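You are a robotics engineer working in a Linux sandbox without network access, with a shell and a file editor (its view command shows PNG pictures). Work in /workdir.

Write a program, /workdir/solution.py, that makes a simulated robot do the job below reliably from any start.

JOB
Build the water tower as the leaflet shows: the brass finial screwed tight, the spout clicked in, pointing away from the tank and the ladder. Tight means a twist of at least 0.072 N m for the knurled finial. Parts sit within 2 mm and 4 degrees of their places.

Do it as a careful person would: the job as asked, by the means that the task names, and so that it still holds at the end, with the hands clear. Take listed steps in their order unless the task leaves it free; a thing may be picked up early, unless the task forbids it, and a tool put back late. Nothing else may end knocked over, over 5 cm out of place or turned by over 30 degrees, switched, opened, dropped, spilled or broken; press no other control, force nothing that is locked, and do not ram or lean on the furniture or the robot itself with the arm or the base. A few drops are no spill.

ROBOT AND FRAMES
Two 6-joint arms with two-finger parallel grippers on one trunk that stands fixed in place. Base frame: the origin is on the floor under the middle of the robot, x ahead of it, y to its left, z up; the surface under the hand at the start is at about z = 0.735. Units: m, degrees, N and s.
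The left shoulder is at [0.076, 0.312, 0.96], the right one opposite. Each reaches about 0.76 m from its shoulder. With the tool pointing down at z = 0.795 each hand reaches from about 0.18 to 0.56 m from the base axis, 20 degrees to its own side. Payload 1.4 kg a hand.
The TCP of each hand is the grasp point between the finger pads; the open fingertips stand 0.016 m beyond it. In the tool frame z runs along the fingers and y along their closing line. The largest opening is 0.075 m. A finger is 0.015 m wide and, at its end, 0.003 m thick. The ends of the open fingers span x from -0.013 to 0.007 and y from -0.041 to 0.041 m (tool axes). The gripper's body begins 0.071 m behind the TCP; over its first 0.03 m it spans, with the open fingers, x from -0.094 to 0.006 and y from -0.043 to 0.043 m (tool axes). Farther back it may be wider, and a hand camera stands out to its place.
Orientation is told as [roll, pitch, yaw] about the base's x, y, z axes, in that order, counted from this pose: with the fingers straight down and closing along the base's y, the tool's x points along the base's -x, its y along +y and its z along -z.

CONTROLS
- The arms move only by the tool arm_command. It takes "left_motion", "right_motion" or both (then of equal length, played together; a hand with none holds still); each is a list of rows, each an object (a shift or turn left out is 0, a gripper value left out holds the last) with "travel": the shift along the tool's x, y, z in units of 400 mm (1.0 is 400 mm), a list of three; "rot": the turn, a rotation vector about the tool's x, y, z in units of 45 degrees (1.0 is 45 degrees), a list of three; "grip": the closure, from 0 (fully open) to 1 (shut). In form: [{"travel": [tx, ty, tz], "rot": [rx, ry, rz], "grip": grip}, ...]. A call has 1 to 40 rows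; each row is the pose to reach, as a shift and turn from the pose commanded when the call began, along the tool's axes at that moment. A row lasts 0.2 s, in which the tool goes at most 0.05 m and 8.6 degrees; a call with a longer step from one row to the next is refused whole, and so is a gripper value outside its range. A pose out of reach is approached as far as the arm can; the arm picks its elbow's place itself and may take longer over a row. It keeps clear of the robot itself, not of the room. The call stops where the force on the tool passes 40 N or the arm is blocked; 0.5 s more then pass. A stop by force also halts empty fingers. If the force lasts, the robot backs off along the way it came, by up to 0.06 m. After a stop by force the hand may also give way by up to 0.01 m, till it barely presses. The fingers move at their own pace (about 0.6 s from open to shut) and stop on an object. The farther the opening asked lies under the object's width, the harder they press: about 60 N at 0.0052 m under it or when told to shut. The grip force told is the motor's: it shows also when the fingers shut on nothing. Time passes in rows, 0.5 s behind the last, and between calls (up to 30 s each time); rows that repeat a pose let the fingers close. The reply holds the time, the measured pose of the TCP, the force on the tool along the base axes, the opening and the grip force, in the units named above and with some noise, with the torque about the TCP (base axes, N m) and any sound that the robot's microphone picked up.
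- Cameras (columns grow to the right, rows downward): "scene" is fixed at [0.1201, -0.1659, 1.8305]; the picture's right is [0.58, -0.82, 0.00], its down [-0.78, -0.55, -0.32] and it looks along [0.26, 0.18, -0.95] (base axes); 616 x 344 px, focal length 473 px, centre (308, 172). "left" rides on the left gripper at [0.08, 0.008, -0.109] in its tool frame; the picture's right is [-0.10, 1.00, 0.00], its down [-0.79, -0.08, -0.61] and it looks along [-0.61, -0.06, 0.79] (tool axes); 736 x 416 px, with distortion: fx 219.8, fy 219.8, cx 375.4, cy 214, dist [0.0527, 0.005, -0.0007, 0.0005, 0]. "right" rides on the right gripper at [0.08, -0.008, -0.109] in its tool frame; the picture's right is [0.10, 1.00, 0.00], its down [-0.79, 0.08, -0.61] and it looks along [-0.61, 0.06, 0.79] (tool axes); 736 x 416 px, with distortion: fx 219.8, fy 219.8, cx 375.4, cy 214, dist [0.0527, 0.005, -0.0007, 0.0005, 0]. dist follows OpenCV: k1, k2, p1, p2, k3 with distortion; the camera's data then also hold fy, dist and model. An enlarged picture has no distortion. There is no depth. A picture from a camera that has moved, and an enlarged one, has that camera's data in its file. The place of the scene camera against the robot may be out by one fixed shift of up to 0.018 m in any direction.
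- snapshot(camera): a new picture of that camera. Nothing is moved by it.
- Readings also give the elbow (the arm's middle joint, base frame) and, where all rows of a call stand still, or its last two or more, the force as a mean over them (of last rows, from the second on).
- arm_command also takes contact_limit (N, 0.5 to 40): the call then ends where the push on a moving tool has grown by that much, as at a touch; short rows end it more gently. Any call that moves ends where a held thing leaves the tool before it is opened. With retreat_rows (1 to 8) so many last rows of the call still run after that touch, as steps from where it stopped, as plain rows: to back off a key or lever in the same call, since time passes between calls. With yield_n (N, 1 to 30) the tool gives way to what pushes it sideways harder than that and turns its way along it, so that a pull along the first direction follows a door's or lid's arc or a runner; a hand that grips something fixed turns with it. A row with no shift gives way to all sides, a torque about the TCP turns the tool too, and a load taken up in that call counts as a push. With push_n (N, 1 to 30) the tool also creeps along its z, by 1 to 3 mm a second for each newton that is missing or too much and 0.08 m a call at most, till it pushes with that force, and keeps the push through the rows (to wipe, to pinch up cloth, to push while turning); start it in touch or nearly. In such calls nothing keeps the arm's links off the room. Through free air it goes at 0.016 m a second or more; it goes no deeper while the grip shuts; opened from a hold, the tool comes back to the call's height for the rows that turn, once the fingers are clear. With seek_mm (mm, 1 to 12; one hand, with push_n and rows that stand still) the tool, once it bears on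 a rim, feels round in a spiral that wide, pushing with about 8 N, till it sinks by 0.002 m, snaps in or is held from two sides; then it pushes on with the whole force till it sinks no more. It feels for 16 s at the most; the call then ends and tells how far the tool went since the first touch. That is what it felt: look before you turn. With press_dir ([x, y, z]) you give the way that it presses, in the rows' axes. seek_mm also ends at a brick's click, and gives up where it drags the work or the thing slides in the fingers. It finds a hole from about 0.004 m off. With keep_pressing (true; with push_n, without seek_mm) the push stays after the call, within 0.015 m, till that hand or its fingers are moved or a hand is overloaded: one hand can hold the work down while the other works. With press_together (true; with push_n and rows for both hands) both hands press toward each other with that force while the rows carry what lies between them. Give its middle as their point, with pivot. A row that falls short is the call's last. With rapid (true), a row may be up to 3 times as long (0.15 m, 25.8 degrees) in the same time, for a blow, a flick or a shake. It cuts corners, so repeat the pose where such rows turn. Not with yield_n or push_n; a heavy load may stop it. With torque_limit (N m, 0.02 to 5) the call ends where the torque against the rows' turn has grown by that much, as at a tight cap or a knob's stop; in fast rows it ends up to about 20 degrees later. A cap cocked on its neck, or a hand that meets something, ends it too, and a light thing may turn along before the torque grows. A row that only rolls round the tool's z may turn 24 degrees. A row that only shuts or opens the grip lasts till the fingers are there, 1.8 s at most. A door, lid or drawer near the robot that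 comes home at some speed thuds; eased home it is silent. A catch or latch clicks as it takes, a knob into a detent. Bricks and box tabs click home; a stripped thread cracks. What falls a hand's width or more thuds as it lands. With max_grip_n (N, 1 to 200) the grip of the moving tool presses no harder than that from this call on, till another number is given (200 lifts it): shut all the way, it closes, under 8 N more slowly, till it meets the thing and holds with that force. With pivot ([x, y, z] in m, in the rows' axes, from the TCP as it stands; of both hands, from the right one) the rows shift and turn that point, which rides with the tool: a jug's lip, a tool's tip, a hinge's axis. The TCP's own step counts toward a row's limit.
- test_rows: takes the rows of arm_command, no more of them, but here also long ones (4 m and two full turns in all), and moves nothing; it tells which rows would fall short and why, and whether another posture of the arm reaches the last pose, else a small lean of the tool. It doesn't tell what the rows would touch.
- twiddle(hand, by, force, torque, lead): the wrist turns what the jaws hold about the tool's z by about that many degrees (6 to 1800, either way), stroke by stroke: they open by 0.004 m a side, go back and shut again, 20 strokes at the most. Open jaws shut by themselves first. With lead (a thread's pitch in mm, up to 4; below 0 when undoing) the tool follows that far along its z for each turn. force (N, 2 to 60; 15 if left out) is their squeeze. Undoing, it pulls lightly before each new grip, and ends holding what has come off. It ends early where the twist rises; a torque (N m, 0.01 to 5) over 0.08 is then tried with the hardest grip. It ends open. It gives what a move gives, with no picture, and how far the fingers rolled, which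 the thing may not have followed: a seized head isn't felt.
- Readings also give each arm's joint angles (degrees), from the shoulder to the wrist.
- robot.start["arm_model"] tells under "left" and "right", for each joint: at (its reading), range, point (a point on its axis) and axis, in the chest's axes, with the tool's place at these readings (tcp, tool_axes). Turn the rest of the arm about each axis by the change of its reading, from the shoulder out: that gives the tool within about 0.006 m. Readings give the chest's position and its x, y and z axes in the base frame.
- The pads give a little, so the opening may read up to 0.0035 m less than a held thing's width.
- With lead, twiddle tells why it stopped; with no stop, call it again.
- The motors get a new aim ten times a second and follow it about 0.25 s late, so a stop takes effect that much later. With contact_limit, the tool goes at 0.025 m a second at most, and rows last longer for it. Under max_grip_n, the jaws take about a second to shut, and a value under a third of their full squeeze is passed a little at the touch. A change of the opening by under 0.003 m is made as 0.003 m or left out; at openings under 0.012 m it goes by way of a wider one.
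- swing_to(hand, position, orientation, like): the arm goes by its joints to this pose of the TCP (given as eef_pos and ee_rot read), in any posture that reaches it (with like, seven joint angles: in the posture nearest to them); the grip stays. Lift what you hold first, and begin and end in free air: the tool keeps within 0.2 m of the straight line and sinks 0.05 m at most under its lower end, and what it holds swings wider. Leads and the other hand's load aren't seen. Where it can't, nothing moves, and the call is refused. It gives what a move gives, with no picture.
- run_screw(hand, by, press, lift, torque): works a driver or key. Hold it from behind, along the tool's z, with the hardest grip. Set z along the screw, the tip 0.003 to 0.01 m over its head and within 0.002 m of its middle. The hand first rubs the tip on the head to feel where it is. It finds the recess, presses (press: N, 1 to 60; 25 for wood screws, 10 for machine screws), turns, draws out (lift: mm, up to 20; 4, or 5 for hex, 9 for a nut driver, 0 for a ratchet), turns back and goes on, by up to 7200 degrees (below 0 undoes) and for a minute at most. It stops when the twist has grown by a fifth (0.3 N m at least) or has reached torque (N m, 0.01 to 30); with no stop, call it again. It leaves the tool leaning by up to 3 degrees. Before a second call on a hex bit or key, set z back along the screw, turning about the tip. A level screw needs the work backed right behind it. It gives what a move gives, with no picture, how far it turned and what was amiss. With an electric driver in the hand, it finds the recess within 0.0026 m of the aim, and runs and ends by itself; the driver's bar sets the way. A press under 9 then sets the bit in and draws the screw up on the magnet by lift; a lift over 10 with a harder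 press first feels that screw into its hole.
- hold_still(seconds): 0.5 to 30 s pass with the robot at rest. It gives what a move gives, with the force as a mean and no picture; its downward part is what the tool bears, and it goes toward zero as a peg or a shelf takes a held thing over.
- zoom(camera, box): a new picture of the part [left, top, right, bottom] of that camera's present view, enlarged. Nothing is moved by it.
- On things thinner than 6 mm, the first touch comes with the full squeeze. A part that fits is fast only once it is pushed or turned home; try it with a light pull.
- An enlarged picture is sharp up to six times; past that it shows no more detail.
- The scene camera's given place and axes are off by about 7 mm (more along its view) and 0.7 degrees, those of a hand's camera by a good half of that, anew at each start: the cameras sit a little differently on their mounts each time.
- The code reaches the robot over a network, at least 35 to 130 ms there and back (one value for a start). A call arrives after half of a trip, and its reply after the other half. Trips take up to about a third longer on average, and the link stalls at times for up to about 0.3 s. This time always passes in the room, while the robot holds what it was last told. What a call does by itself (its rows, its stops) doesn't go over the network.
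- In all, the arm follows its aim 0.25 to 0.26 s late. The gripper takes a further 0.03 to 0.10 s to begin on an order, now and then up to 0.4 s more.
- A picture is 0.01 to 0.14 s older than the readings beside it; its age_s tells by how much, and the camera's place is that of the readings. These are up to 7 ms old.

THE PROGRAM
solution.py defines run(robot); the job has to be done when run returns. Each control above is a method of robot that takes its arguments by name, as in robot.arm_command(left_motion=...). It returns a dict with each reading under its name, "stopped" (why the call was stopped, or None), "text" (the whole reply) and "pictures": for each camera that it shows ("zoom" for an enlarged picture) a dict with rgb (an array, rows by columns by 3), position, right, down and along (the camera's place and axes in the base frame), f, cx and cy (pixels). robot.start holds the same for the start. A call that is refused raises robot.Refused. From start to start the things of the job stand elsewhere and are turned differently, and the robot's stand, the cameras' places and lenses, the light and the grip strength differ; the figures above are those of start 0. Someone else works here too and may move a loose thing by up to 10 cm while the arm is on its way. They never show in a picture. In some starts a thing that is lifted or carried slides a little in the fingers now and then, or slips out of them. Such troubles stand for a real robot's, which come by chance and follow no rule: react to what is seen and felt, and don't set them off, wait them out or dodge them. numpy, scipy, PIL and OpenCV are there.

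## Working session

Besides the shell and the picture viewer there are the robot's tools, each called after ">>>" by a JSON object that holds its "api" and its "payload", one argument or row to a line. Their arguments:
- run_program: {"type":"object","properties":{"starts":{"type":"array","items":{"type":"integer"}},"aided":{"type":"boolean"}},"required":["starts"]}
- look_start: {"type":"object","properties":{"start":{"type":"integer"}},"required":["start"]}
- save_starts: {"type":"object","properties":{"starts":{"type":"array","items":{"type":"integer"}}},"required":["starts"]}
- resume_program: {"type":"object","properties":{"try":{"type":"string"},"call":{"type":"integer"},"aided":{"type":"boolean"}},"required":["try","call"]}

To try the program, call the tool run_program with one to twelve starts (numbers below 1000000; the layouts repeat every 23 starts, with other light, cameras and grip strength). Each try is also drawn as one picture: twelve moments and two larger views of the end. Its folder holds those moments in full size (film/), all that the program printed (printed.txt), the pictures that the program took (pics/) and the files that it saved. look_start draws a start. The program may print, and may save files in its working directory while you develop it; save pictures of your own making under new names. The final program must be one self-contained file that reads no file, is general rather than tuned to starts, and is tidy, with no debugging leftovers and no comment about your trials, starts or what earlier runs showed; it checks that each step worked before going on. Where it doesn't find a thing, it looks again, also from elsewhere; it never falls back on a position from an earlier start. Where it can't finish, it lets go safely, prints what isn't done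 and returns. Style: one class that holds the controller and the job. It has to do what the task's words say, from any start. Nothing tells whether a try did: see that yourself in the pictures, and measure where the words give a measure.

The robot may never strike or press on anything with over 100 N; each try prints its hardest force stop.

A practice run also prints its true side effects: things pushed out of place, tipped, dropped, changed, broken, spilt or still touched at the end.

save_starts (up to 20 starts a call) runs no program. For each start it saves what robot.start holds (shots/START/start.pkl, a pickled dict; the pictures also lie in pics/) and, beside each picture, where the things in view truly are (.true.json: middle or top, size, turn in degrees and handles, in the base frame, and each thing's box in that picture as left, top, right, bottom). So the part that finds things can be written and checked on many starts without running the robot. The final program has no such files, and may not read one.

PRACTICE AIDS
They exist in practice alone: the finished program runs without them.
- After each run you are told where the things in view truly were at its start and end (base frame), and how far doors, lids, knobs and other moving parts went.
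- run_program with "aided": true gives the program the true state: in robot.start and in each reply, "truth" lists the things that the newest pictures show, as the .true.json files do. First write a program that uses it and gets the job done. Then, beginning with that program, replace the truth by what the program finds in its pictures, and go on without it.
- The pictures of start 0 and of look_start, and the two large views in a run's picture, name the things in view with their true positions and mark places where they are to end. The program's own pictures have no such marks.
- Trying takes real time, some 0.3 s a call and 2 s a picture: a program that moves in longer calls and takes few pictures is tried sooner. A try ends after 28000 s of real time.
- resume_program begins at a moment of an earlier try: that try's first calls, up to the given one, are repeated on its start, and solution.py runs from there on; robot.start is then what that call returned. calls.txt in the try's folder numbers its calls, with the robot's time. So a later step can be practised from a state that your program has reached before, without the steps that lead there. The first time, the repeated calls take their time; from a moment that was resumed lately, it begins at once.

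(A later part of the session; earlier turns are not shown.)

```bash
cd /workdir && cat src/c_vision.py src/d_arm.py
```

```text
# ---------------------------------------------------------------- pictures

SWELLING = 0.5


def lens(picture):
    """A picture with its optics; 'eye' is the camera's pose as the robot reads it."""
    dist = picture.get("dist")
    axes = square_up(np.c_[picture["right"], picture["down"], picture["along"]])
    return SimpleNamespace(image=cv2.GaussianBlur(picture["rgb"].astype(np.float32), (0, 0), 0.6),
                           size=np.array(picture["rgb"].shape[1::-1]), eye=pose(axes, picture["position"]),
                           f=np.array([picture["f"], picture.get("fy", picture["f"])]),
                           centre=np.array([picture["cx"], picture["cy"]]) - 0.5,
                           dist=np.zeros(5) if dist is None else np.array(dist, float))


def project(view, points):
    """Pixels of points given in the camera's frame."""
    flat = points[..., :2] / np.maximum(points[..., 2:], 1e-4)
    if view.dist.any():
        k1, k2, p1, p2, k3 = view.dist
        x, y = flat[..., 0], flat[..., 1]
        r2 = x * x + y * y
        gain = 1 + r2 * (k1 + r2 * (k2 + r2 * k3))
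        flat = np.stack([x * gain + 2 * p1 * x * y + p2 * (r2 + 2 * x * x),
                         y * gain + p1 * (r2 + 2 * y * y) + 2 * p2 * x * y], -1)
    return flat * view.f + view.centre


def sight(view, pixels):
    """Directions of pixels in the camera's frame."""
    pixels = np.atleast_2d(pixels).astype(float)
    rays = np.c_[(pixels - view.centre) / view.f, np.ones(len(pixels))]
    for _ in range(25 if view.dist.any() else 0):
        rays[:, :2] += 0.6 * (pixels - project(view, rays)) / view.f
    return rays


def in_picture(view, pixels, border=0):
    return ((pixels >= border) & (pixels <= view.size - 1 - border)).all(-1)


def sample(image, pixels):
    grid = pixels.astype(np.float32)
    return cv2.remap(image, grid[..., 0], grid[..., 1], cv2.INTER_LINEAR, borderMode=cv2.BORDER_REPLICATE)


def outline(view, eye, things, blockers, limit=500, spacing=3.0):
    """Visible edge points of the things, each a (shape, pose), seen by a camera at 'eye'."""
    back = inv(eye)
    found = []
    for body, frame in things:
        toward = carry(inv(frame), eye[:3, 3]) - body.points
        toward = unit(toward)
        one, other = (toward * body.one).sum(1), (toward * body.other).sum(1)
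        rim = (one > 0) != (other > 0)
        keep = np.flatnonzero(rim | (body.crease & (np.minimum(one, other) > 0.05)))
        points = carry(frame, body.points[keep])
        local = carry(back, points)
        pixels = project(view, local)
        ahead = project(view, local + 1e-5 * body.tangents[keep] @ (back @ frame)[:3, :3].T) - pixels
        behind = np.where((one > other)[keep, None], body.other[keep], body.one[keep]) @ (back @ frame)[:3, :3].T
        normals = unit(ahead[:, ::-1] * (1, -1))
        normals *= np.where(((project(view, local + 1e-5 * behind) - pixels) * normals).sum(1) < 0, -1, 1)[:, None]
        length = np.linalg.norm(ahead, axis=1) * body.lengths[keep] / 1e-5
        seen = (local[:, 2] > 0.02) & in_picture(view, pixels, 3)
        found.append([a[seen] for a in (points, pixels, normals, length, rim[keep], body.paints[keep])])
    columns = [np.concatenate(c) for c in zip(*found)]
    for step, hide in ((max(spacing, columns[3].sum() / limit / 2.5), True), (None, False)):
        step = step or max(spacing, columns[3].sum() / limit)
        count = np.floor(np.cumsum(np.minimum(columns[3], step)) / step + 1e-6)
        columns[3] = np.maximum(columns[3], step)
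        columns = [c[np.diff(count, prepend=0) > 0] for c in columns]
        if hide:
            seen = ~hidden(columns[0], eye[:3, 3], [(b, f, 0.0) for b, f in things] + list(blockers))
            columns = [c[seen] for c in columns]
    return SimpleNamespace(points=columns[0], pixels=columns[1], normals=columns[2], rim=columns[4], paints=columns[5])


def edge_rates(view, eye, edges, centre):
    """How far each edge point moves along its normal, in pixels, per step about 'centre' and per pixel of swelling."""
    local = carry(inv(eye), edges.points)
    grad = np.stack([((project(view, local + 1e-6 * axis) - edges.pixels) * edges.normals).sum(1) / 1e-6
                     for axis in eye[:3, :3]], 1)
    return np.c_[grad, np.cross(edges.points - centre, grad), edges.rim]


def edge_candidates(view, edges, reach):
    """Offsets and strengths of the picture's edges along each point's normal."""
    offsets = np.arange(-reach - 4, reach + 5, dtype=float)
    line = edges.pixels[:, None] + offsets[None, :, None] * edges.normals[:, None]
    side = 1.5 * (edges.normals[:, ::-1] * (1, -1))[:, None]
    left, middle, right = (sample(view.image, line + k * side) for k in (-1, 0, 1))
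    colours = (left + middle + right) / 3
    across = np.linalg.norm(colours[:, 2:] - colours[:, :-2], axis=2) / 2
    along = np.linalg.norm(left - right, axis=2)[:, 1:-1] / 3
    level = 0.012 * colours[:, 1:-1].sum(2) + 2.0
    before, here, after = across[:, 2:-4], across[:, 3:-3], across[:, 4:-2]
    strength = here ** 2 / (here ** 2 + level[:, 3:-3] ** 2 + 9 * along[:, 3:-3] ** 2)
    strength *= (here > before) & (here >= after) & in_picture(view, line[:, 4:-4], 1)
    where = offsets[4:-4] + np.clip((after - before) / np.maximum(2 * (2 * here - before - after), 1e-6), -0.5, 0.5)
    best = np.argsort(-strength, axis=1)[:, :min(12, strength.shape[1])]
    return np.take_along_axis(where, best, 1), np.take_along_axis(strength, best, 1)


def settle(rates, where, strength, prior, start, widths):
    """Refines a step so that the points fall on picture edges; prior is (information, mean)."""
    step = start
    for width in widths:
        miss = where - (rates @ step)[:, None]
        likely = strength * np.exp(-0.5 * (miss / width) ** 2)
        share = likely / (likely.sum(1, keepdims=True) + 0.15)
        weight = share.sum(1) / max(width, 0.7) ** 2
        aim = (share * where).sum(1) / np.maximum(share.sum(1), 1e-9)
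        info = rates.T @ (rates * weight[:, None])
        step = np.linalg.solve(info + prior[0], rates.T @ (weight * aim) + prior[0] @ prior[1])
    hit = (strength * np.exp(-0.5 * ((where - (rates @ step)[:, None]) / widths[-1]) ** 2)).max(1)
    off = step - prior[1]
    return step, info, hit, np.log(hit + 0.15).sum() - 0.5 * off @ prior[0] @ off


def search(rates, where, strength, prior, reach, rng):
    """The best step found from many random starts under the prior."""
    grid = np.arange(-reach, reach + 1)
    width = max(1.5, reach / 12)
    table = np.log(0.15 + (strength[..., None] * np.exp(-0.5 * ((where[..., None] - grid) / width) ** 2)).max(1))
    rows = np.arange(len(rates))
    root = np.linalg.cholesky(np.linalg.inv(prior[0]))

    def scores(steps):
        index = np.clip(np.rint(steps @ rates.T).astype(int) + reach, 0, 2 * reach)
        off = steps - prior[1]
        return table[rows, index].sum(1) - 0.5 * ((off @ prior[0]) * off).sum(1)

    steps = prior[1] + rng.standard_normal((1500, 7)) * rng.uniform(0.2, 1.3, (1500, 1)) @ root.T
    for scale in (0.3, 0.12):
        steps = steps[np.argsort(-scores(steps))[:24]]
        steps = np.vstack([steps, np.repeat(steps, 40, 0) + scale * rng.standard_normal((960, 7)) @ root.T])
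    steps = np.vstack([steps[np.argsort(-scores(steps))[:48:4]], prior[1]])
    widths = np.geomspace(1.5 * width, 1.0, 7)
    return max((settle(rates, where, strength, prior, s, widths) for s in steps), key=lambda r: r[3])[0]


def fit(views, things, centre, cov, blockers=(), limit=450, widest=60):
    """Finds the common step of the things about 'centre' that lays their edges on those in the pictures.

    views: (picture, camera pose) pairs; cov: covariance of the step beforehand. Outlines may look a little swollen
    or shrunk, which is fitted too. Gives the motion (a pose), the information that the pictures add, the share of
    edge points matched and their number.
    """
    rng = np.random.default_rng(0)
    frame = home = pose(None, centre)
    known = block_diag(np.linalg.inv(cov), SWELLING ** -2)
    for stage in range(4):
        placed = [(body, frame @ inv(home) @ at) for body, at in things]
        seen = [(view, eye, outline(view, eye, placed, blockers, limit)) for view, eye in views]
        seen = [s for s in seen if len(s[2].points) >= 4]
        if not seen:
            return SimpleNamespace(motion=np.eye(4), info=np.zeros((6, 6)), share=0.0, count=0, cov=cov,
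                                   step=np.zeros(6), score=0.0)
        rates = np.vstack([edge_rates(view, eye, edges, frame[:3, 3]) for view, eye, edges in seen])
        scatter = np.sqrt(((rates[:, :6] @ cov) * rates[:, :6]).sum(1).max())
        reach = max(6, int(min(2.5 * scatter, widest)) // 3 ** stage)
        where, strength = map(np.vstack, zip(*(edge_candidates(view, edges, reach) for view, _, edges in seen)))
        prior = known, np.r_[gap(frame, home), 0]
        if stage == 0:
            step = search(rates, where, strength, prior, reach, rng)
        else:
            step, info, hit, _ = settle(rates, where, strength, prior, np.zeros(7),
                                        (3, 2.2, 1.6, 1.2, 1, 1) if stage == 1 else (1.3, 1, 0.8, 0.8, 0.8))
        frame = nudge(frame, step[:6])
    info *= min(1.0, 60 / max(hit.sum(), 1))
    info = info[:6, :6] - np.outer(info[6, :6], info[6, :6]) / (info[6, 6] + known[6, 6])
    return SimpleNamespace(motion=frame @ inv(home), info=info, share=float((hit > 0.25).mean()), count=len(hit),
                           cov=np.linalg.inv(info + known[:6, :6]), step=gap(home, frame), score=float(hit.mean()))
# ---------------------------------------------------------------- the arm's chain
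# Joint vectors and poses come in batches here: q is (n, 6), poses are (n, 4, 4).

JOINTS = [0, 1, 3, 4, 5, 6]
# How far the links may lie from their readings: mount (6), joint zeros (6), flange (6), sag under gravity (4).
FLAW_MEAN = np.r_[np.zeros(18), 0.5, 0.6, 5.0, 3.7] * DEG
FLAW_SIGMA = np.r_[np.full(3, 25 * MM), 1.2 * DEG, 1.2 * DEG, 2 * DEG, np.array([0.5, 0.7, 0.7, 3, 3, 3]) * DEG,
                   np.full(3, 0.7 * MM), np.full(3, 0.25 * DEG), np.array([0.25, 0.35, 1.5, 2]) * DEG]

STIFFNESS = np.array([400, 400, 300, 45, 30, 30])


def turns_about(axis, angles):
    cross = skew(axis)
    return np.eye(3) + np.sin(angles)[:, None, None] * cross + (1 - np.cos(angles))[:, None, None] * cross @ cross


def signed_angle(a, b, axis):
    return np.arctan2(np.cross(a, b) @ axis, (a * b).sum(-1) - (a @ axis) * (b @ axis))


def chain(model, chest):
    """The joint axes of one arm in the robot's frame."""
    points = np.array(model["point"])[JOINTS] + chest
    axes = unit(np.array(model["axis"])[JOINTS])
    home = pose(square_up(np.array(model["tool_axes"]).T), np.add(model["tcp"], chest))
    along = np.linalg.lstsq(np.c_[axes[4], -axes[5]], points[5] - points[4], rcond=None)[0]
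    return SimpleNamespace(points=points, axes=axes, home=home, wrist=points[4] + along[0] * axes[4],
                           at=np.array(model["at"])[JOINTS] * DEG, limits=np.array(model["range"])[JOINTS] * DEG)


def forward(links, q):
    """Tool poses, and the points and axes of the joints."""
    q = np.atleast_2d(q)
    turn, place = np.tile(np.eye(3), (len(q), 1, 1)), np.zeros((len(q), 3))
    points, axes = [], []
    for point, axis, angles in zip(links.points, links.axes, (q - links.at).T):
        points.append(turn @ point + place)
        axes.append(turn @ axis)
        turn = turn @ turns_about(axis, angles)
        place = points[-1] - turn @ point
    tools = np.tile(np.eye(4), (len(q), 1, 1))
    tools[:, :3, :3], tools[:, :3, 3] = turn, place
    return tools @ links.home, np.stack(points, 1), np.stack(axes, 1)


def backward(links, tools):
    """Joint angles for tool poses; NaN where the arm is too short."""
    motion = tools @ inv(links.home)
    points, axes = links.points, links.axes
    out = np.cross(axes[1], EZ)
    wrist = motion[:, :3, :3] @ links.wrist + motion[:, :3, 3] - points[0]
    yaw = signed_angle(out, wrist, axes[0])
    undo = turns_about(axes[0], -yaw)
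    turn = undo @ motion[:, :3, :3]
    pitch = signed_angle(axes[5], turn @ axes[5], axes[1])
    undo_pitch = turns_about(axes[1], -pitch)
    turn = undo_pitch @ turn
    reach = np.einsum("nij,nj->ni", undo, wrist) + points[0] - (links.wrist - points[3]) @ undo_pitch - points[1]
    upper, fore = points[2] - points[1], points[3] - points[2]
    a, b, c = np.linalg.norm(upper), np.linalg.norm(fore), np.linalg.norm(reach, axis=1)
    cosine = (c * c - a * a - b * b) / (2 * a * b)
    bend = np.arccos(np.where(np.abs(cosine) <= 1, cosine, np.nan))
    shoulder = signed_angle(upper, reach, axes[1]) - np.arctan2(b * np.sin(bend), a + b * np.cos(bend))
    elbow = bend - signed_angle(upper, fore, axes[1])
    q = links.at + np.c_[yaw, shoulder, elbow, pitch - shoulder - elbow, signed_angle(axes[5], turn @ axes[5], axes[4]),
                         -signed_angle(axes[4], axes[4] @ turn, axes[5])]
    middle = links.limits.mean(1)
    return middle + wrap(q - middle, 2 * np.pi)


def sag_loads(links, q):
    """Gravity's leverage on the four joints that give way under it."""
    tools, points, axes = forward(links, q)
    hand = points[:, 3] + 0.1 * tools[:, :3, 2]
    masses = [[(0.6, points[:, 2]), (1.0, points[:, 3]), (0.7, hand)], [(1.0, points[:, 3]), (0.7, hand)],
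              [(1.0, hand)], [(1.0, hand)]]
    return np.stack([sum(m * (np.cross(p - points[:, j], -EZ) * axes[:, j]).sum(1) for m, p in load)
                     for j, load in enumerate(masses, 1)], 1)


def link_angles(links, flaws, q):
    return q + flaws[6:12] + np.pad(sag_loads(links, q) * flaws[18:], ((0, 0), (1, 1)))


def mount_pose(links, flaws, stand):
    shoulder = pose(None, links.points[0])
    return nudge(stand @ shoulder, flaws[:6]) @ inv(shoulder)


def true_tools(links, flaws, stand, q):
    """Where the tool really is on the board for these joint readings; stand is the robot's pose on the board."""
    tools = forward(links, link_angles(links, flaws, np.atleast_2d(q)))[0]
    return mount_pose(links, flaws, stand) @ tools @ nudge(np.eye(4), flaws[12:18])


def joint_readings(links, flaws, stand, tools):
    """The joint readings at which the tool really has these poses on the board."""
    real = backward(links, inv(mount_pose(links, flaws, stand)) @ tools @ inv(nudge(np.eye(4), flaws[12:18])))
    q = real - flaws[6:12]
    return q + real - link_angles(links, flaws, q)


def gaps(frames, targets):
    turns = Rotation.from_matrix(targets[:, :3, :3] @ frames[:, :3, :3].transpose(0, 2, 1)).as_rotvec()
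    return np.c_[targets[:, :3, 3] - frames[:, :3, 3], turns]


def flaw_rates(links, flaws, stand, q, mount):
    """Poses of a camera at 'mount' on the tool, and their change with each flaw."""
    eyes = true_tools(links, flaws, stand, q) @ mount
    rates = [gaps(eyes, true_tools(links, flaws + 1e-5 * e, stand, q) @ mount) / 1e-5 for e in np.eye(len(flaws))]
    return eyes, np.stack(rates, 2)


def calibrate(links, flaws, stand, mount, sightings):
    """The flaws that best explain the sightings, each (joint readings, seen camera pose, covariance)."""
    q, seen, covs = (np.array(column) for column in zip(*sightings))
    trust = np.linalg.inv(covs + spread(0.45, 0.08))
    known = np.diag(FLAW_SIGMA ** -2.0)
    for round_ in range(4):
        eyes, rates = flaw_rates(links, flaws, stand, q, mount)
        miss = gaps(eyes, seen)
        doubt = np.einsum("ni,nij,nj->n", miss, trust, miss) if round_ else np.zeros(len(q))
        pulls = rates.transpose(0, 2, 1) @ trust / (1 + doubt / 25)[:, None, None]
        info = known + (pulls @ rates).sum(0)
        flaws = flaws + np.linalg.solve(info, np.einsum("nij,nj->i", pulls, miss) + known @ (FLAW_MEAN - flaws))
    return flaws, np.linalg.inv(info)
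```

```bash
cd /workdir && cat src/e_models.py src/f_plan.py src/g_find.py
```

```text
# ---------------------------------------------------------------- the gripper and the kit
# The board's frame has its origin under the tower's rod, on the board's top. A part's frame is at its foot.

def finger(side):
    """One finger with its pad in the plane y = 0; only its outline as the hand camera sees it is drawn."""
    def section(z, thickness):
        rear, pad = -7.4 - 0.805 * (15.7 - z), 0.029 * (15.7 - z)
        return np.array([(6.2, pad, z), (rear, pad, z), (6.2, thickness, z), (rear, pad + 1.5, z)]) * (1, side, 1)
    tip, knee, root = section(15.7, 2.7), section(-11.2, 7.55), section(-50, 23.9)
    lines = [(tip[2], knee[2]), (knee[2], root[2]), (tip[0], tip[2]), (tip[0], tip[1]), (tip[1], (knee[1] + root[1]) / 2)]
    facing = np.array([0.6, 0, -0.8])
    plate = [(x, side * y, z) for x in (-90, 6.2) for y in (2, 24) for z in (-72, -62)]
    pieces = [hull(np.vstack(pair), "finger", drawn=False) for pair in ((tip, knee), (knee, root), (root, plate))]
    return shape(pieces, [(a * MM, b * MM, facing, facing, True) for a, b in lines])


def holder(x, y, wx, wy):
    return block((x - wx / 2 - 4.75, x + wx / 2 + 4.75), (y - wy / 2 - 4.75, y + wy / 2 + 4.75), (0, 6), "wood",
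                 [(x, y, wx + 1.7, wy + 1.7, 0)])


FINGERS = {side: finger(side) for side in (-1, 1)}
PALM = shape([block((-94, 6), 100, (-118, -68), "finger"), block((-84, -5), 80, (-260, -118), "finger")], spacing=50)
BOARD_FRAME = np.eye(4)
LEG_SEATS = [(21, 23), (21, -23), (-21, 23), (-21, -23)]
LEG_HOLDERS = [(25, 155 + 45 * k) for k in range(4)]
LADDER_HOLDER, SHAFT_HOLDER, SPOUT_HOLDER = (-55, 300), (-55, 150), (-55, 215)
ROD_TOP = 155.7
BASE = shape([block(96, 150, (0, 14), "turf", [(x, y, 13.5, 13.5, 8) for x, y in LEG_SEATS]
                    + [(0, 0, 18.5, 18.5, 8), (0, -59, 16.5, 8.5, 8)])]
             + turned([(1.95, 8), (1.95, ROD_TOP - 1), (1.15, ROD_TOP)], "brass", 16))
FITTINGS = shape([block(sorted((s * 48.6, s * 56.6)), 90, (0, 5), "wood") for s in (-1, 1)]
                 + [block(48, sorted((s * 75.6, s * 83.6)), (0, 5), "wood") for s in (-1, 1)]
                 + [holder(x, y, 13, 13) for x, y in LEG_HOLDERS]
                 + [holder(*LADDER_HOLDER, 16, 8), holder(*SHAFT_HOLDER, 18, 18), holder(*SPOUT_HOLDER, 12, 12)])
BOARD = shape([block((-165, 355), 760, (-9, 0), "board")], spacing=8)
LEAFLET = shape([hull([(x, y, z) for y in (-211, 211) for x, z in ((154, 0), (350, 0), (350, 266), (344, 266))], "paper")],
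                spacing=8)


def plug(wx, wy, top, paint, bore=None):
    """A box on a slightly narrower nose, with a square bore down its middle if one is given."""
    return [block(wx - 2, wy - 2, (0, 1), paint), block(wx, wy, (1, top), paint, [(0, 0, bore, bore, 0)] if bore else ())]


SHAPES = {
    "shaft": shape(plug(18, 18, 62, "red", 5.4)),
    "leg": shape(plug(13, 13, 12, "grey") + [block(8.4, 8.4, (12, 62), "brown")]
                 + turned([(1.9, 62), (1.9, 65.7), (0.8, 68)], "brown", 12)),
    "deck": shape([block(58, 106, (0, 9), "tan", [(x, y, 5, 5, 0) for x, y in LEG_SEATS]
                         + [(0, 0, 5.4, 5.4, 0), (0, 43, 12.5, 12.5, 3)])]
                  + [block(sorted((s * 10, s * 29)), (-53, -50.5), (9, 14), "yellow") for s in (-1, 1)]),
    "tank": shape(turned([(27, 0), (27, 50)], "red"), ring(2.7, 50)),
    "roof": shape(turned([(29.5, 0), (29.5, 8), (4, 20)], "green"), ring(2.7, 20)),
    "finial": shape(turned([(7, 0), (7.45, 1), (7.45, 10), (7, 11), (2.9, 13.1), (4.5, 16), (4.5, 17.7), (1.95, 20.2),
                            (0.45, 25.1)], "brass", 20), spacing=0.6),
    "ladder": shape(plug(16, 8, 12, "grey")
                    + [block(sorted((s * 5.4, s * 7)), 3, (12, 92), "white") for s in (-1, 1)]),
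    "spout": shape(plug(12, 12, 24, "black") + tube((0, 0, 24), (0, 0, 47), 1.95, "black")
                   + tube((0, 4, 17.8), (0, 32, 28.8), 2.35, "white") + tube((0, 31, 30.3), (0, 34, 21.8), 2.35, "white"),
                   spacing=0.7),
}
# ---------------------------------------------------------------- grasps and resting poses

def leaning(azimuth, tilt):
    """A tool pose whose fingers lean from straight down by 'tilt' toward 'azimuth', with the camera trailing."""
    return spin(EZ, azimuth) @ spin(EY, -tilt) @ pose(DOWN)


def grasps(azimuths, width, heights, tilts=range(-140, 150, 10), depths=(4, 9), penalty=0.0, along=0):
    """Tool poses in a part's frame, each with the part's width between the pads and a cost."""
    return [(spin(EZ, azimuth) @ shift(along * MM, 0, height * MM) @ leaning(0, tilt)
             @ shift((0.3 * depth - 0.5) * MM, 0, (depth - 15.7) * MM), width * MM,
             penalty + 0.25 * max(9 - depth, 0) / 5 + 0.012 * (height - heights[0]) + 0.003 * abs(tilt - 25))
            for azimuth in azimuths for height in heights for tilt in tilts for depth in depths]


def resting(body, turn):
    """The part, turned like this, resting on the plane z = 0 with its middle over the origin."""
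    middle = carry(turn, body.middle)
    return shift(-middle[0], -middle[1], -carry(turn, body.corners)[:, 2].min()) @ turn


def kind(name, symmetry, choices, turns, paints):
    body = SHAPES[name]
    low, high = body.corners.min(0) / MM, body.corners.max(0) / MM
    tools, widths, costs = (np.array(column) for column in zip(*choices))
    return SimpleNamespace(name=name, body=body, skin=skin(body), box=block(*zip(low, high), "any", drawn=False),
                           symmetry=symmetry, twins=np.array([spin(EZ, 360 * k / symmetry) for k in range(symmetry)]),
                           grasps=tools, widths=widths, costs=costs, paints=paints,
                           rests=[resting(body, turn) for turn in turns])


UPRIGHT, PRONE, SUPINE = np.eye(4), spin(EY, 90), spin(EY, -90)
ROUND = 24
STEEP = range(-30, 70, 10)
KINDS = {k.name: k for k in [
    kind("shaft", 4, grasps([0], 18, (40, 50), range(-100, 100, 5), (5, 12)), [UPRIGHT, PRONE], ["red"]),
    kind("leg", 4, grasps([0], 8.4, (28, 36, 44, 52), range(-100, 100, 5), (4, 9)), [UPRIGHT, PRONE], ["brown", "grey"]),
    kind("deck", 1, grasps([90, -90], 58, (5,), STEEP, (0, 2, 7)), [UPRIGHT], ["tan", "yellow"]),
    kind("tank", ROUND, grasps([0], 54, (25, 36), range(-100, 100, 10), (12,)), [UPRIGHT, PRONE], ["red"]),
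    kind("roof", ROUND, grasps([0], 59, (5,), STEEP, (0, 2)), [UPRIGHT], ["green"]),
    kind("finial", ROUND, grasps([0], 15, (6,), depths=(0, 2, 5)), [UPRIGHT, PRONE], ["brass"]),
    kind("ladder", 2, grasps([90], 14, (28, 40, 55), range(-100, 100, 10))
         + grasps([0], 3, (28, 45, 65, 86), range(-100, 100, 10), penalty=0.5),
         [UPRIGHT, spin(EX, 90)], ["white", "grey"]),
    kind("spout", 1, grasps([90, -90], 12, (17,), range(-30, 90, 10), (2, 5))
         + grasps([0, 180], 3.9, (37,), depths=(0, 2, 4), penalty=0.5), [PRONE, SUPINE, UPRIGHT], ["black", "white"]),
]}


# ---------------------------------------------------------------- clearance

# Convex pieces of the hand in the tool's frame, each with the extra room that it should be given.
HAND_BODY = [(block((-94, 6), 90, (-98, -68), "any", drawn=False), 2 * MM),
             (block((-92, -70), 30, (-118, -98), "any", drawn=False), 3 * MM),
             (block((-76, -13), 62, (-205, -98), "any", drawn=False), 3 * MM),
             (block((-13, 85), 24, (-138, -126), "any", drawn=False), 2 * MM),
             (moved(block(25, 41, (-26, 0), "any", drawn=False), shift(0.08, 0, -0.109) @ spin(EY, -38)), 2 * MM)]
HAND_SPACE = hull([(x, side * y, z) for xs, y, z in (((-22, 18), 52, 28), ((-106, 115), 74, -62), ((-106, 115), 60, -160),
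                                                      ((-95, 10), 55, -250)) for x in xs for side in (-1, 1)], "any", drawn=False)
PEDESTAL = block((-300, 178), 900, (700, 870), "any", drawn=False)
LINK_RADIUS = 45 * MM


def hand_solid(width, load=()):
    """The hand at this opening, with the pieces that it carries, as stacked planes and as corner points."""
    pieces = [(moved(p, shift(y=side * width / 2)), 0.0) for side in (-1, 1) for p in FINGERS[side].pieces]
    pieces += HAND_BODY + [(p, 0.0) for p in load]
    return SimpleNamespace(planes=np.vstack([p.planes - (0, 0, 0, room) for p, room in pieces]),
                           starts=np.cumsum([0] + [len(p.planes) for p, _ in pieces[:-1]]),
                           corners=np.vstack([p.corners for p, _ in pieces]),
                           rooms=np.concatenate([np.full(len(p.corners), room) for p, room in pieces]))


def wall_clearance(solid, tools, walls):
    corners = solid.corners @ tools[:, :3, :3].transpose(0, 2, 1) + tools[:, None, :3, 3]
    return np.min([(depth_outside(planes, corners) - solid.rooms).min(1) for planes in walls], axis=0)


def point_clearance(solid, tool, points):
    local = (points - tool[:3, 3]) @ tool[:3, :3]
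    low, high = solid.corners.min(0) - 20 * MM, solid.corners.max(0) + 20 * MM
    local = local[((local > low) & (local < high)).all(1)]
    if not len(local):
        return 20 * MM
    return np.maximum.reduceat(solid.planes[:, :3] @ local.T + solid.planes[:, 3:], solid.starts).min()


def joint_room(links, q):
    """Degrees left to the nearest joint limit or to the stretched arm; negative out of reach."""
    upper, fore = np.diff(links.points[1:4], axis=0)
    bend = q[:, 2] - links.at[2] + signed_angle(upper, fore, links.axes[1])
    room = np.c_[q - links.limits[:, 0], links.limits[:, 1] - q, (bend - 12 * DEG) / 2].min(1) / DEG
    return np.nan_to_num(room, nan=-1.0)


def between(start, end, step, turn=4.0):
    """Poses on the straight way to 'end', at most 'step' metres and 'turn' degrees apart."""
    way = gap(start, end)
    count = int(np.ceil(max(np.linalg.norm(way[:3]) / step, np.linalg.norm(way[3:]) / (turn * DEG), 1)))
    return [nudge(start, way * (k + 1) / count) for k in range(count)]


def backed_off(tool, distance):
    """The tool drawn back along the fingers and upward."""
    away = EZ - tool[:3, 2]
    return shift(*(distance * unit(away - tool[:3, 1] * (away @ tool[:3, 1])))) @ tool


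def tipped(frame, toward, lean, offset, height):
    """The frame leaned by some degrees and shifted by some millimetres toward a side, and raised."""
    return nudge(frame, np.r_[(offset * toward + height * EZ) * MM, np.cross(EZ, toward) * lean * DEG])


BASE_SKIN, FITTINGS_SKIN = skin(BASE), skin(FITTINGS)
# The table beside the board holds other people's things.
CLUTTER = [block((-200, 600), (-1000, -520), (-9, 90), "any", drawn=False),
           block((130, 600), (430, 1000), (-9, 300), "any", drawn=False)]
JOINT_LEVERS = np.array([0.45, 0.45, 0.35, 0.22, 0.18, 0.12])
HOVER = 45 * MM
REGRASP_COST = 3.0


def resample(way, step):
    """Joint angles along a chain of straight joint moves, with the rough distance that the hand has gone."""
    marks = np.r_[0, np.cumsum(np.linalg.norm(np.diff(way, axis=0) * JOINT_LEVERS, axis=1) + 1e-9)]
    along = np.linspace(0, marks[-1], int(marks[-1] / step) + 2)
    return np.stack([np.interp(along, marks, column) for column in way.T], 1), along


def opening_for(width):
    return min(max(width + 7 * MM, 13 * MM), 75 * MM)


def standoff(station):
    """How far beside and above a station's way in the free travel ends."""
    return 8 * MM if station.pose[2, 3] + station.rise > ROD_TOP * MM else 35 * MM


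def settled(part_kind, frame):
    """The pose, spun about a lying round part's own axis so that its y axis is level."""
    if part_kind.symmetry != ROUND or frame[2, 2] > 0.7:
        return frame
    return frame @ spin(EZ, np.arctan2(frame[2, 1], frame[2, 0]) / DEG)


def least_spun(part_kind, frame, like):
    """Among the poses that look the same as 'frame', the one nearest to 'like'."""
    turn = frame[:3, :3].T @ like[:3, :3]
    spun = np.arctan2(turn[1, 0] - turn[0, 1], turn[0, 0] + turn[1, 1]) / DEG
    period = 360 / part_kind.symmetry
    return frame @ spin(EZ, spun if part_kind.symmetry == ROUND else period * round(spun / period))


def free_places(points, part_kind, rest, yaws):
    """For each yaw and each patch of the board, the resting pose that is farthest from these points, and how far."""
    step, corner = 3 * MM, np.array([-0.165, -0.378])
    free = np.ones((106, 253), np.uint8)
    free[[0, -1]] = free[:, [0, -1]] = 0
    cells = np.clip(np.rint((points[:, :2] - corner) / step).astype(int), 0, np.subtract(free.shape, 1))
    free[cells[:, 0], cells[:, 1]] = 0
    distance = cv2.distanceTransform(free, cv2.DIST_L2, 5) * step
    for yaw in yaws:
        frame = spin(EZ, yaw) @ rest
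        cells = np.rint(carry(frame, part_kind.skin)[:, :2] / step).astype(np.int32)
        half = np.abs(cells).max()
        footprint = np.zeros((2 * half + 1,) * 2, np.uint8)
        cv2.fillConvexPoly(footprint, cv2.convexHull(cells[:, ::-1] + half), 1)
        room = cv2.erode(distance, footprint)
        for i, j in itertools.product(range(0, 104, 26), range(0, 252, 28)):
            patch = room[i:i + 26, j:j + 28]
            if patch.max() > 9 * MM:
                cell = np.add(np.unravel_index(patch.argmax(), patch.shape), (i, j))
                yield shift(*(corner + step * cell)) @ frame, patch.max()


def grasp_nodes(stations, twins, tools, widths):
    """Every grasp at every station that keeps the hand off the board: station, grasp, tool pose and cost."""
    local = (twins[:, None] @ tools).reshape(-1, 4, 4)
    grasp = np.tile(np.arange(len(tools)), len(twins))
    solids = {width: hand_solid(opening_for(width)) for width in set(widths)}
    usable, columns = {}, []
    for k, station in enumerate(stations):
        level = tuple(station.pose[2].round(5))
        if level not in usable:
            frames, height = station.pose @ local, np.zeros(len(local))
            floor = [np.array([[0, 0, 1, -ground(station.pose[:3, 3])]])]
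            for width, solid in solids.items():
                height[widths[grasp] == width] = wall_clearance(solid, frames[widths[grasp] == width], floor)
            lean = np.abs(frames[:, 2, 1])
            chosen = np.flatnonzero((height > 0.2 * MM) & (lean < 0.3) & (frames[:, 2, 2] < 0.2))
            usable[level] = chosen, 3 * lean[chosen] + 0.5 * np.exp(-height[chosen] / (1.5 * MM))
        chosen, cost = usable[level]
        columns.append((np.full(len(chosen), k), grasp[chosen], station.pose @ local[chosen], cost + station.cost))
    return SimpleNamespace(**dict(zip(("place", "grasp", "tools", "cost"), map(np.concatenate, zip(*columns)))))


def cheapest_chain(place, mode, cost, mode_costs, stations, held):
    """Nodes that alternately take and put the part, from station 1 (or the mode held) to station 0, and their cost."""
    left = np.r_[0.0, np.full(stations - 1, np.inf)]
    for _ in range(4 if stations > 2 else 1):
        put = cost + np.where(place == 1, np.inf, left[place])
        carried = np.full(len(mode_costs), np.inf)
        np.minimum.at(carried, mode, put)
        take = np.where(mode == held, np.inf, cost + (carried + mode_costs)[mode])
        np.minimum.at(left, place, take)
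    total = left[1] if held < 0 else carried[held] + mode_costs[held]
    nodes, here, now = [], 1, held
    while np.isfinite(total) and here != 0:
        if now < 0:
            nodes.append(np.where(place == here, take, np.inf).argmin())
            now = mode[nodes[-1]]
        nodes.append(np.where(mode == now, put, np.inf).argmin())
        here, now = place[nodes[-1]], -1
    return nodes, total
# ---------------------------------------------------------------- finding things by colour and outline

# Ranges of log(red / green), log(blue / green) and log(green), all relative to the blue board.
PAINTS = {"red": ((0.60, -0.70, -2.5), (1.50, -0.10, 0.3)), "brown": ((0.35, -0.70, -2.2), (0.80, -0.25, -0.4)),
          "tan": ((0.34, -0.80, -1.4), (0.62, -0.42, 0.5)), "yellow": ((0.20, -2.50, -1.0), (0.60, -0.70, 0.8)),
          "green": ((-0.12, -0.36, -1.5), (0.14, -0.10, -0.1)), "brass": ((0.15, -2.50, -1.8), (0.65, -0.52, 0.9)),
          "black": ((0.08, -0.26, -2.2), (0.32, 0.02, -0.45)), "grey": ((0.12, -0.40, -1.0), (0.34, -0.10, 0.5)),
          "white": ((0.10, -0.28, -0.5), (0.32, -0.05, 0.9))}


def bluish(colours):
    return np.abs(np.log(np.maximum(colours[..., 2], 1) / np.maximum(colours[..., 0], 1)) - 0.48) < 0.27


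def locate_board(views, height):
    """Where the tower's rod stands in the robot's frame, from the blue in these pictures."""
    step = 6 * MM
    x, y = np.meshgrid(np.arange(0.0, 1.1, step), np.arange(-0.8, 0.8, step), indexing="ij")
    points = np.stack([x, y, 0 * x + height], -1)
    blue = np.zeros(x.shape, bool)
    for view in views:
        local = carry(inv(view.eye), points)
        pixels = project(view, local)
        blue |= (local[..., 2] > 0.05) & in_picture(view, pixels) & bluish(sample(view.image, pixels))
    low, high = BOARD.corners.min(0), BOARD.corners.max(0)
    u, v = np.meshgrid(*(np.arange(low[k] - 8 * step, high[k] + 8 * step, step) for k in (0, 1)), indexing="ij")
    board = (u > low[0]) & (u < high[0]) & (v > low[1]) & (v < high[1])
    covered = ((np.abs(u) < 0.048) & (np.abs(v) < 0.075)) | ((u > 0.154) & (np.abs(v) < 0.211))
    template = np.where(board & ~covered, 1.0, -1.0).astype(np.float32)
    match = cv2.matchTemplate(blue.astype(np.float32), template, cv2.TM_CCORR)
    i, j = np.unravel_index(match.argmax(), match.shape)
    return np.array([x[i, j] - u[0, 0], y[i, j] - v[0, 0], height])


def board_tint(view, eye):
    """The board's colour in this picture, or None if too little of it shows."""
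    points = np.mgrid[-0.15:0.15:0.012, -0.36:0.36:0.012, 0:1].reshape(3, -1).T
    local = carry(inv(eye), points)
    pixels = project(view, local)
    pixels = pixels[(local[:, 2] > 0.05) & in_picture(view, pixels)]
    colours = sample(view.image, pixels[None])[0] if len(pixels) else np.zeros((0, 3))
    colours = colours[bluish(colours)]
    return np.median(colours, axis=0) if len(colours) > 60 else None


def painted(view, tint, paints):
    logs = np.log(np.maximum(view.image, 3) / tint).astype(np.float32)
    tones = np.dstack([logs[..., 0] - logs[..., 1], logs[..., 2] - logs[..., 1], logs[..., 1]])
    return np.any([cv2.inRange(tones, *PAINTS[paint]) > 0 for paint in paints], axis=0)


def on_plane(view, eye, pixels, height):
    """Where the pixels' rays meet a level plane; rays that miss it end far off."""
    rays = sight(view, pixels) @ eye[:3, :3].T
    reach = (height - eye[2, 3]) / np.minimum(rays[:, 2], -1e-6)
    return eye[:3, 3] + rays * np.where(reach > 0, np.minimum(reach, 9.0), 9.0)[:, None]


def ground(point):
    """Height of the board or the table under this point."""
    return 0.0 if point[0] > -0.168 and abs(point[1]) < 0.381 else -9 * MM


def unexplained(view, eye, mask, known, height):
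    """The mask without the pixels that show known things or lie outside the work area."""
    out = np.zeros(mask.shape, bool)
    if len(rows):
        points = on_plane(view, eye, np.c_[columns, rows], height)
        keep = np.flatnonzero((np.abs(points[:, 0] - 0.04) < 0.225 + height) & (np.abs(points[:, 1]) < 0.5))
        keep = keep[~hidden(on_plane(view, eye, np.c_[columns, rows][keep], 0.0), eye[:3, 3], known)]
        out[rows[keep], columns[keep]] = True
    return out


def colour_spots(view, eye, tint, part_kind, known):
    """Places of patches in the part's main colour, each with how far its size is from the part's."""
    height = carry(part_kind.rests[0], part_kind.body.middle)[2]
    mask = unexplained(view, eye, painted(view, tint, part_kind.paints[:1]), known, height)
    mask = cv2.morphologyEx(mask.astype(np.uint8), cv2.MORPH_OPEN, np.ones((3, 3), np.uint8))
    mask = cv2.morphologyEx(mask, cv2.MORPH_CLOSE, np.ones((5, 5), np.uint8))
    _, _, stats, centres = cv2.connectedComponentsWithStats(mask)
    spots = []
    for area, centre in zip(stats[1:, 4], centres[1:]):
        point = on_plane(view, eye, centre, height)[0]
        drawn = silhouette(view, eye, part_kind.body, shift(*point[:2]) @ part_kind.rests[0])
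        ratio = area / max(drawn[0].sum(), 1)
        if 0.12 < ratio < 4:
            spots.append((point, abs(np.log(ratio / 0.8))))
    return spots


def silhouette(view, eye, body, frame, scale=1.0):
    """A mask of the thing as the camera sees it, and the pixel of the mask's corner."""
    local = inv(eye) @ frame
    outlines = [np.clip(project(view, carry(local, p.corners)), -2000, 2000) * scale for p in body.pieces]
    corner = np.floor(np.vstack(outlines).min(0))
    size = np.ceil(np.vstack(outlines).max(0) - corner).astype(int) + 1
    mask = np.zeros(size[::-1], np.uint8)
    for points in outlines:
        cv2.fillConvexPoly(mask, cv2.convexHull(((points - corner) * 8).astype(np.int32)), 1, shift=3)
    return mask, corner


def likely_poses(view, eye, tint, part_kind, spot, known, count=5):
    """Resting poses near the spot whose silhouettes best cover the part's colours, with the share covered."""
    body = part_kind.body
    size = np.ptp(body.corners, axis=0).max() * view.f[0] / np.linalg.norm(spot - eye[:3, 3])
    scale, pad = min(1.0, 70 / size), 120
    colour = painted(view, tint, part_kind.paints)
    value = np.where(colour, 0.15, -1.0) + 0.85 * unexplained(view, eye, colour, known, spot[2])
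    value = np.pad(cv2.resize(value.astype(np.float32), None, fx=scale, fy=scale, interpolation=cv2.INTER_AREA), pad,
                   constant_values=-0.3)
    reach, found = int(0.6 * size * scale) + 4, []
    for rest in part_kind.rests:
        period = 360 // part_kind.symmetry if rest[2, 2] > 0.9 else 360
        for yaw in range(0, period, 15):
            frame = shift(spot[0], spot[1], ground(spot)) @ spin(EZ, yaw) @ rest
            mask, corner = silhouette(view, eye, body, frame, scale)
            left, top = np.maximum(corner.astype(int) + pad - reach, 0)
            window = value[top:top + mask.shape[0] + 2 * reach, left:left + mask.shape[1] + 2 * reach]
            if window.shape[0] < mask.shape[0] or window.shape[1] < mask.shape[1]:
                continue
            _, best, _, at = cv2.minMaxLoc(cv2.matchTemplate(window, mask.astype(np.float32), cv2.TM_CCORR))
            middle = carry(frame, body.middle)
            pixel = project(view, carry(inv(eye), middle)) + (np.add(at, (left, top)) - pad - corner) / scale
            moved_to = on_plane(view, eye, pixel, middle[2])[0]
            found.append((best, shift(*(moved_to - middle)) @ frame, 0.5 + 0.5 * best / mask.sum()))
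    found.sort(key=lambda row: -row[0])
    return [(frame, share) for best, frame, share in found[:count] if best > 0.7 * found[0][0] and share > 0.55]


def fit_part(views, part_kind, frame, cov, blockers):
    """The fit of one part near this pose, with the pose that it gives."""
    found = fit(views, [(part_kind.body, frame)], carry(frame, part_kind.body.middle), cov, blockers, limit=320)
    found.pose = found.motion @ frame
    return found
```

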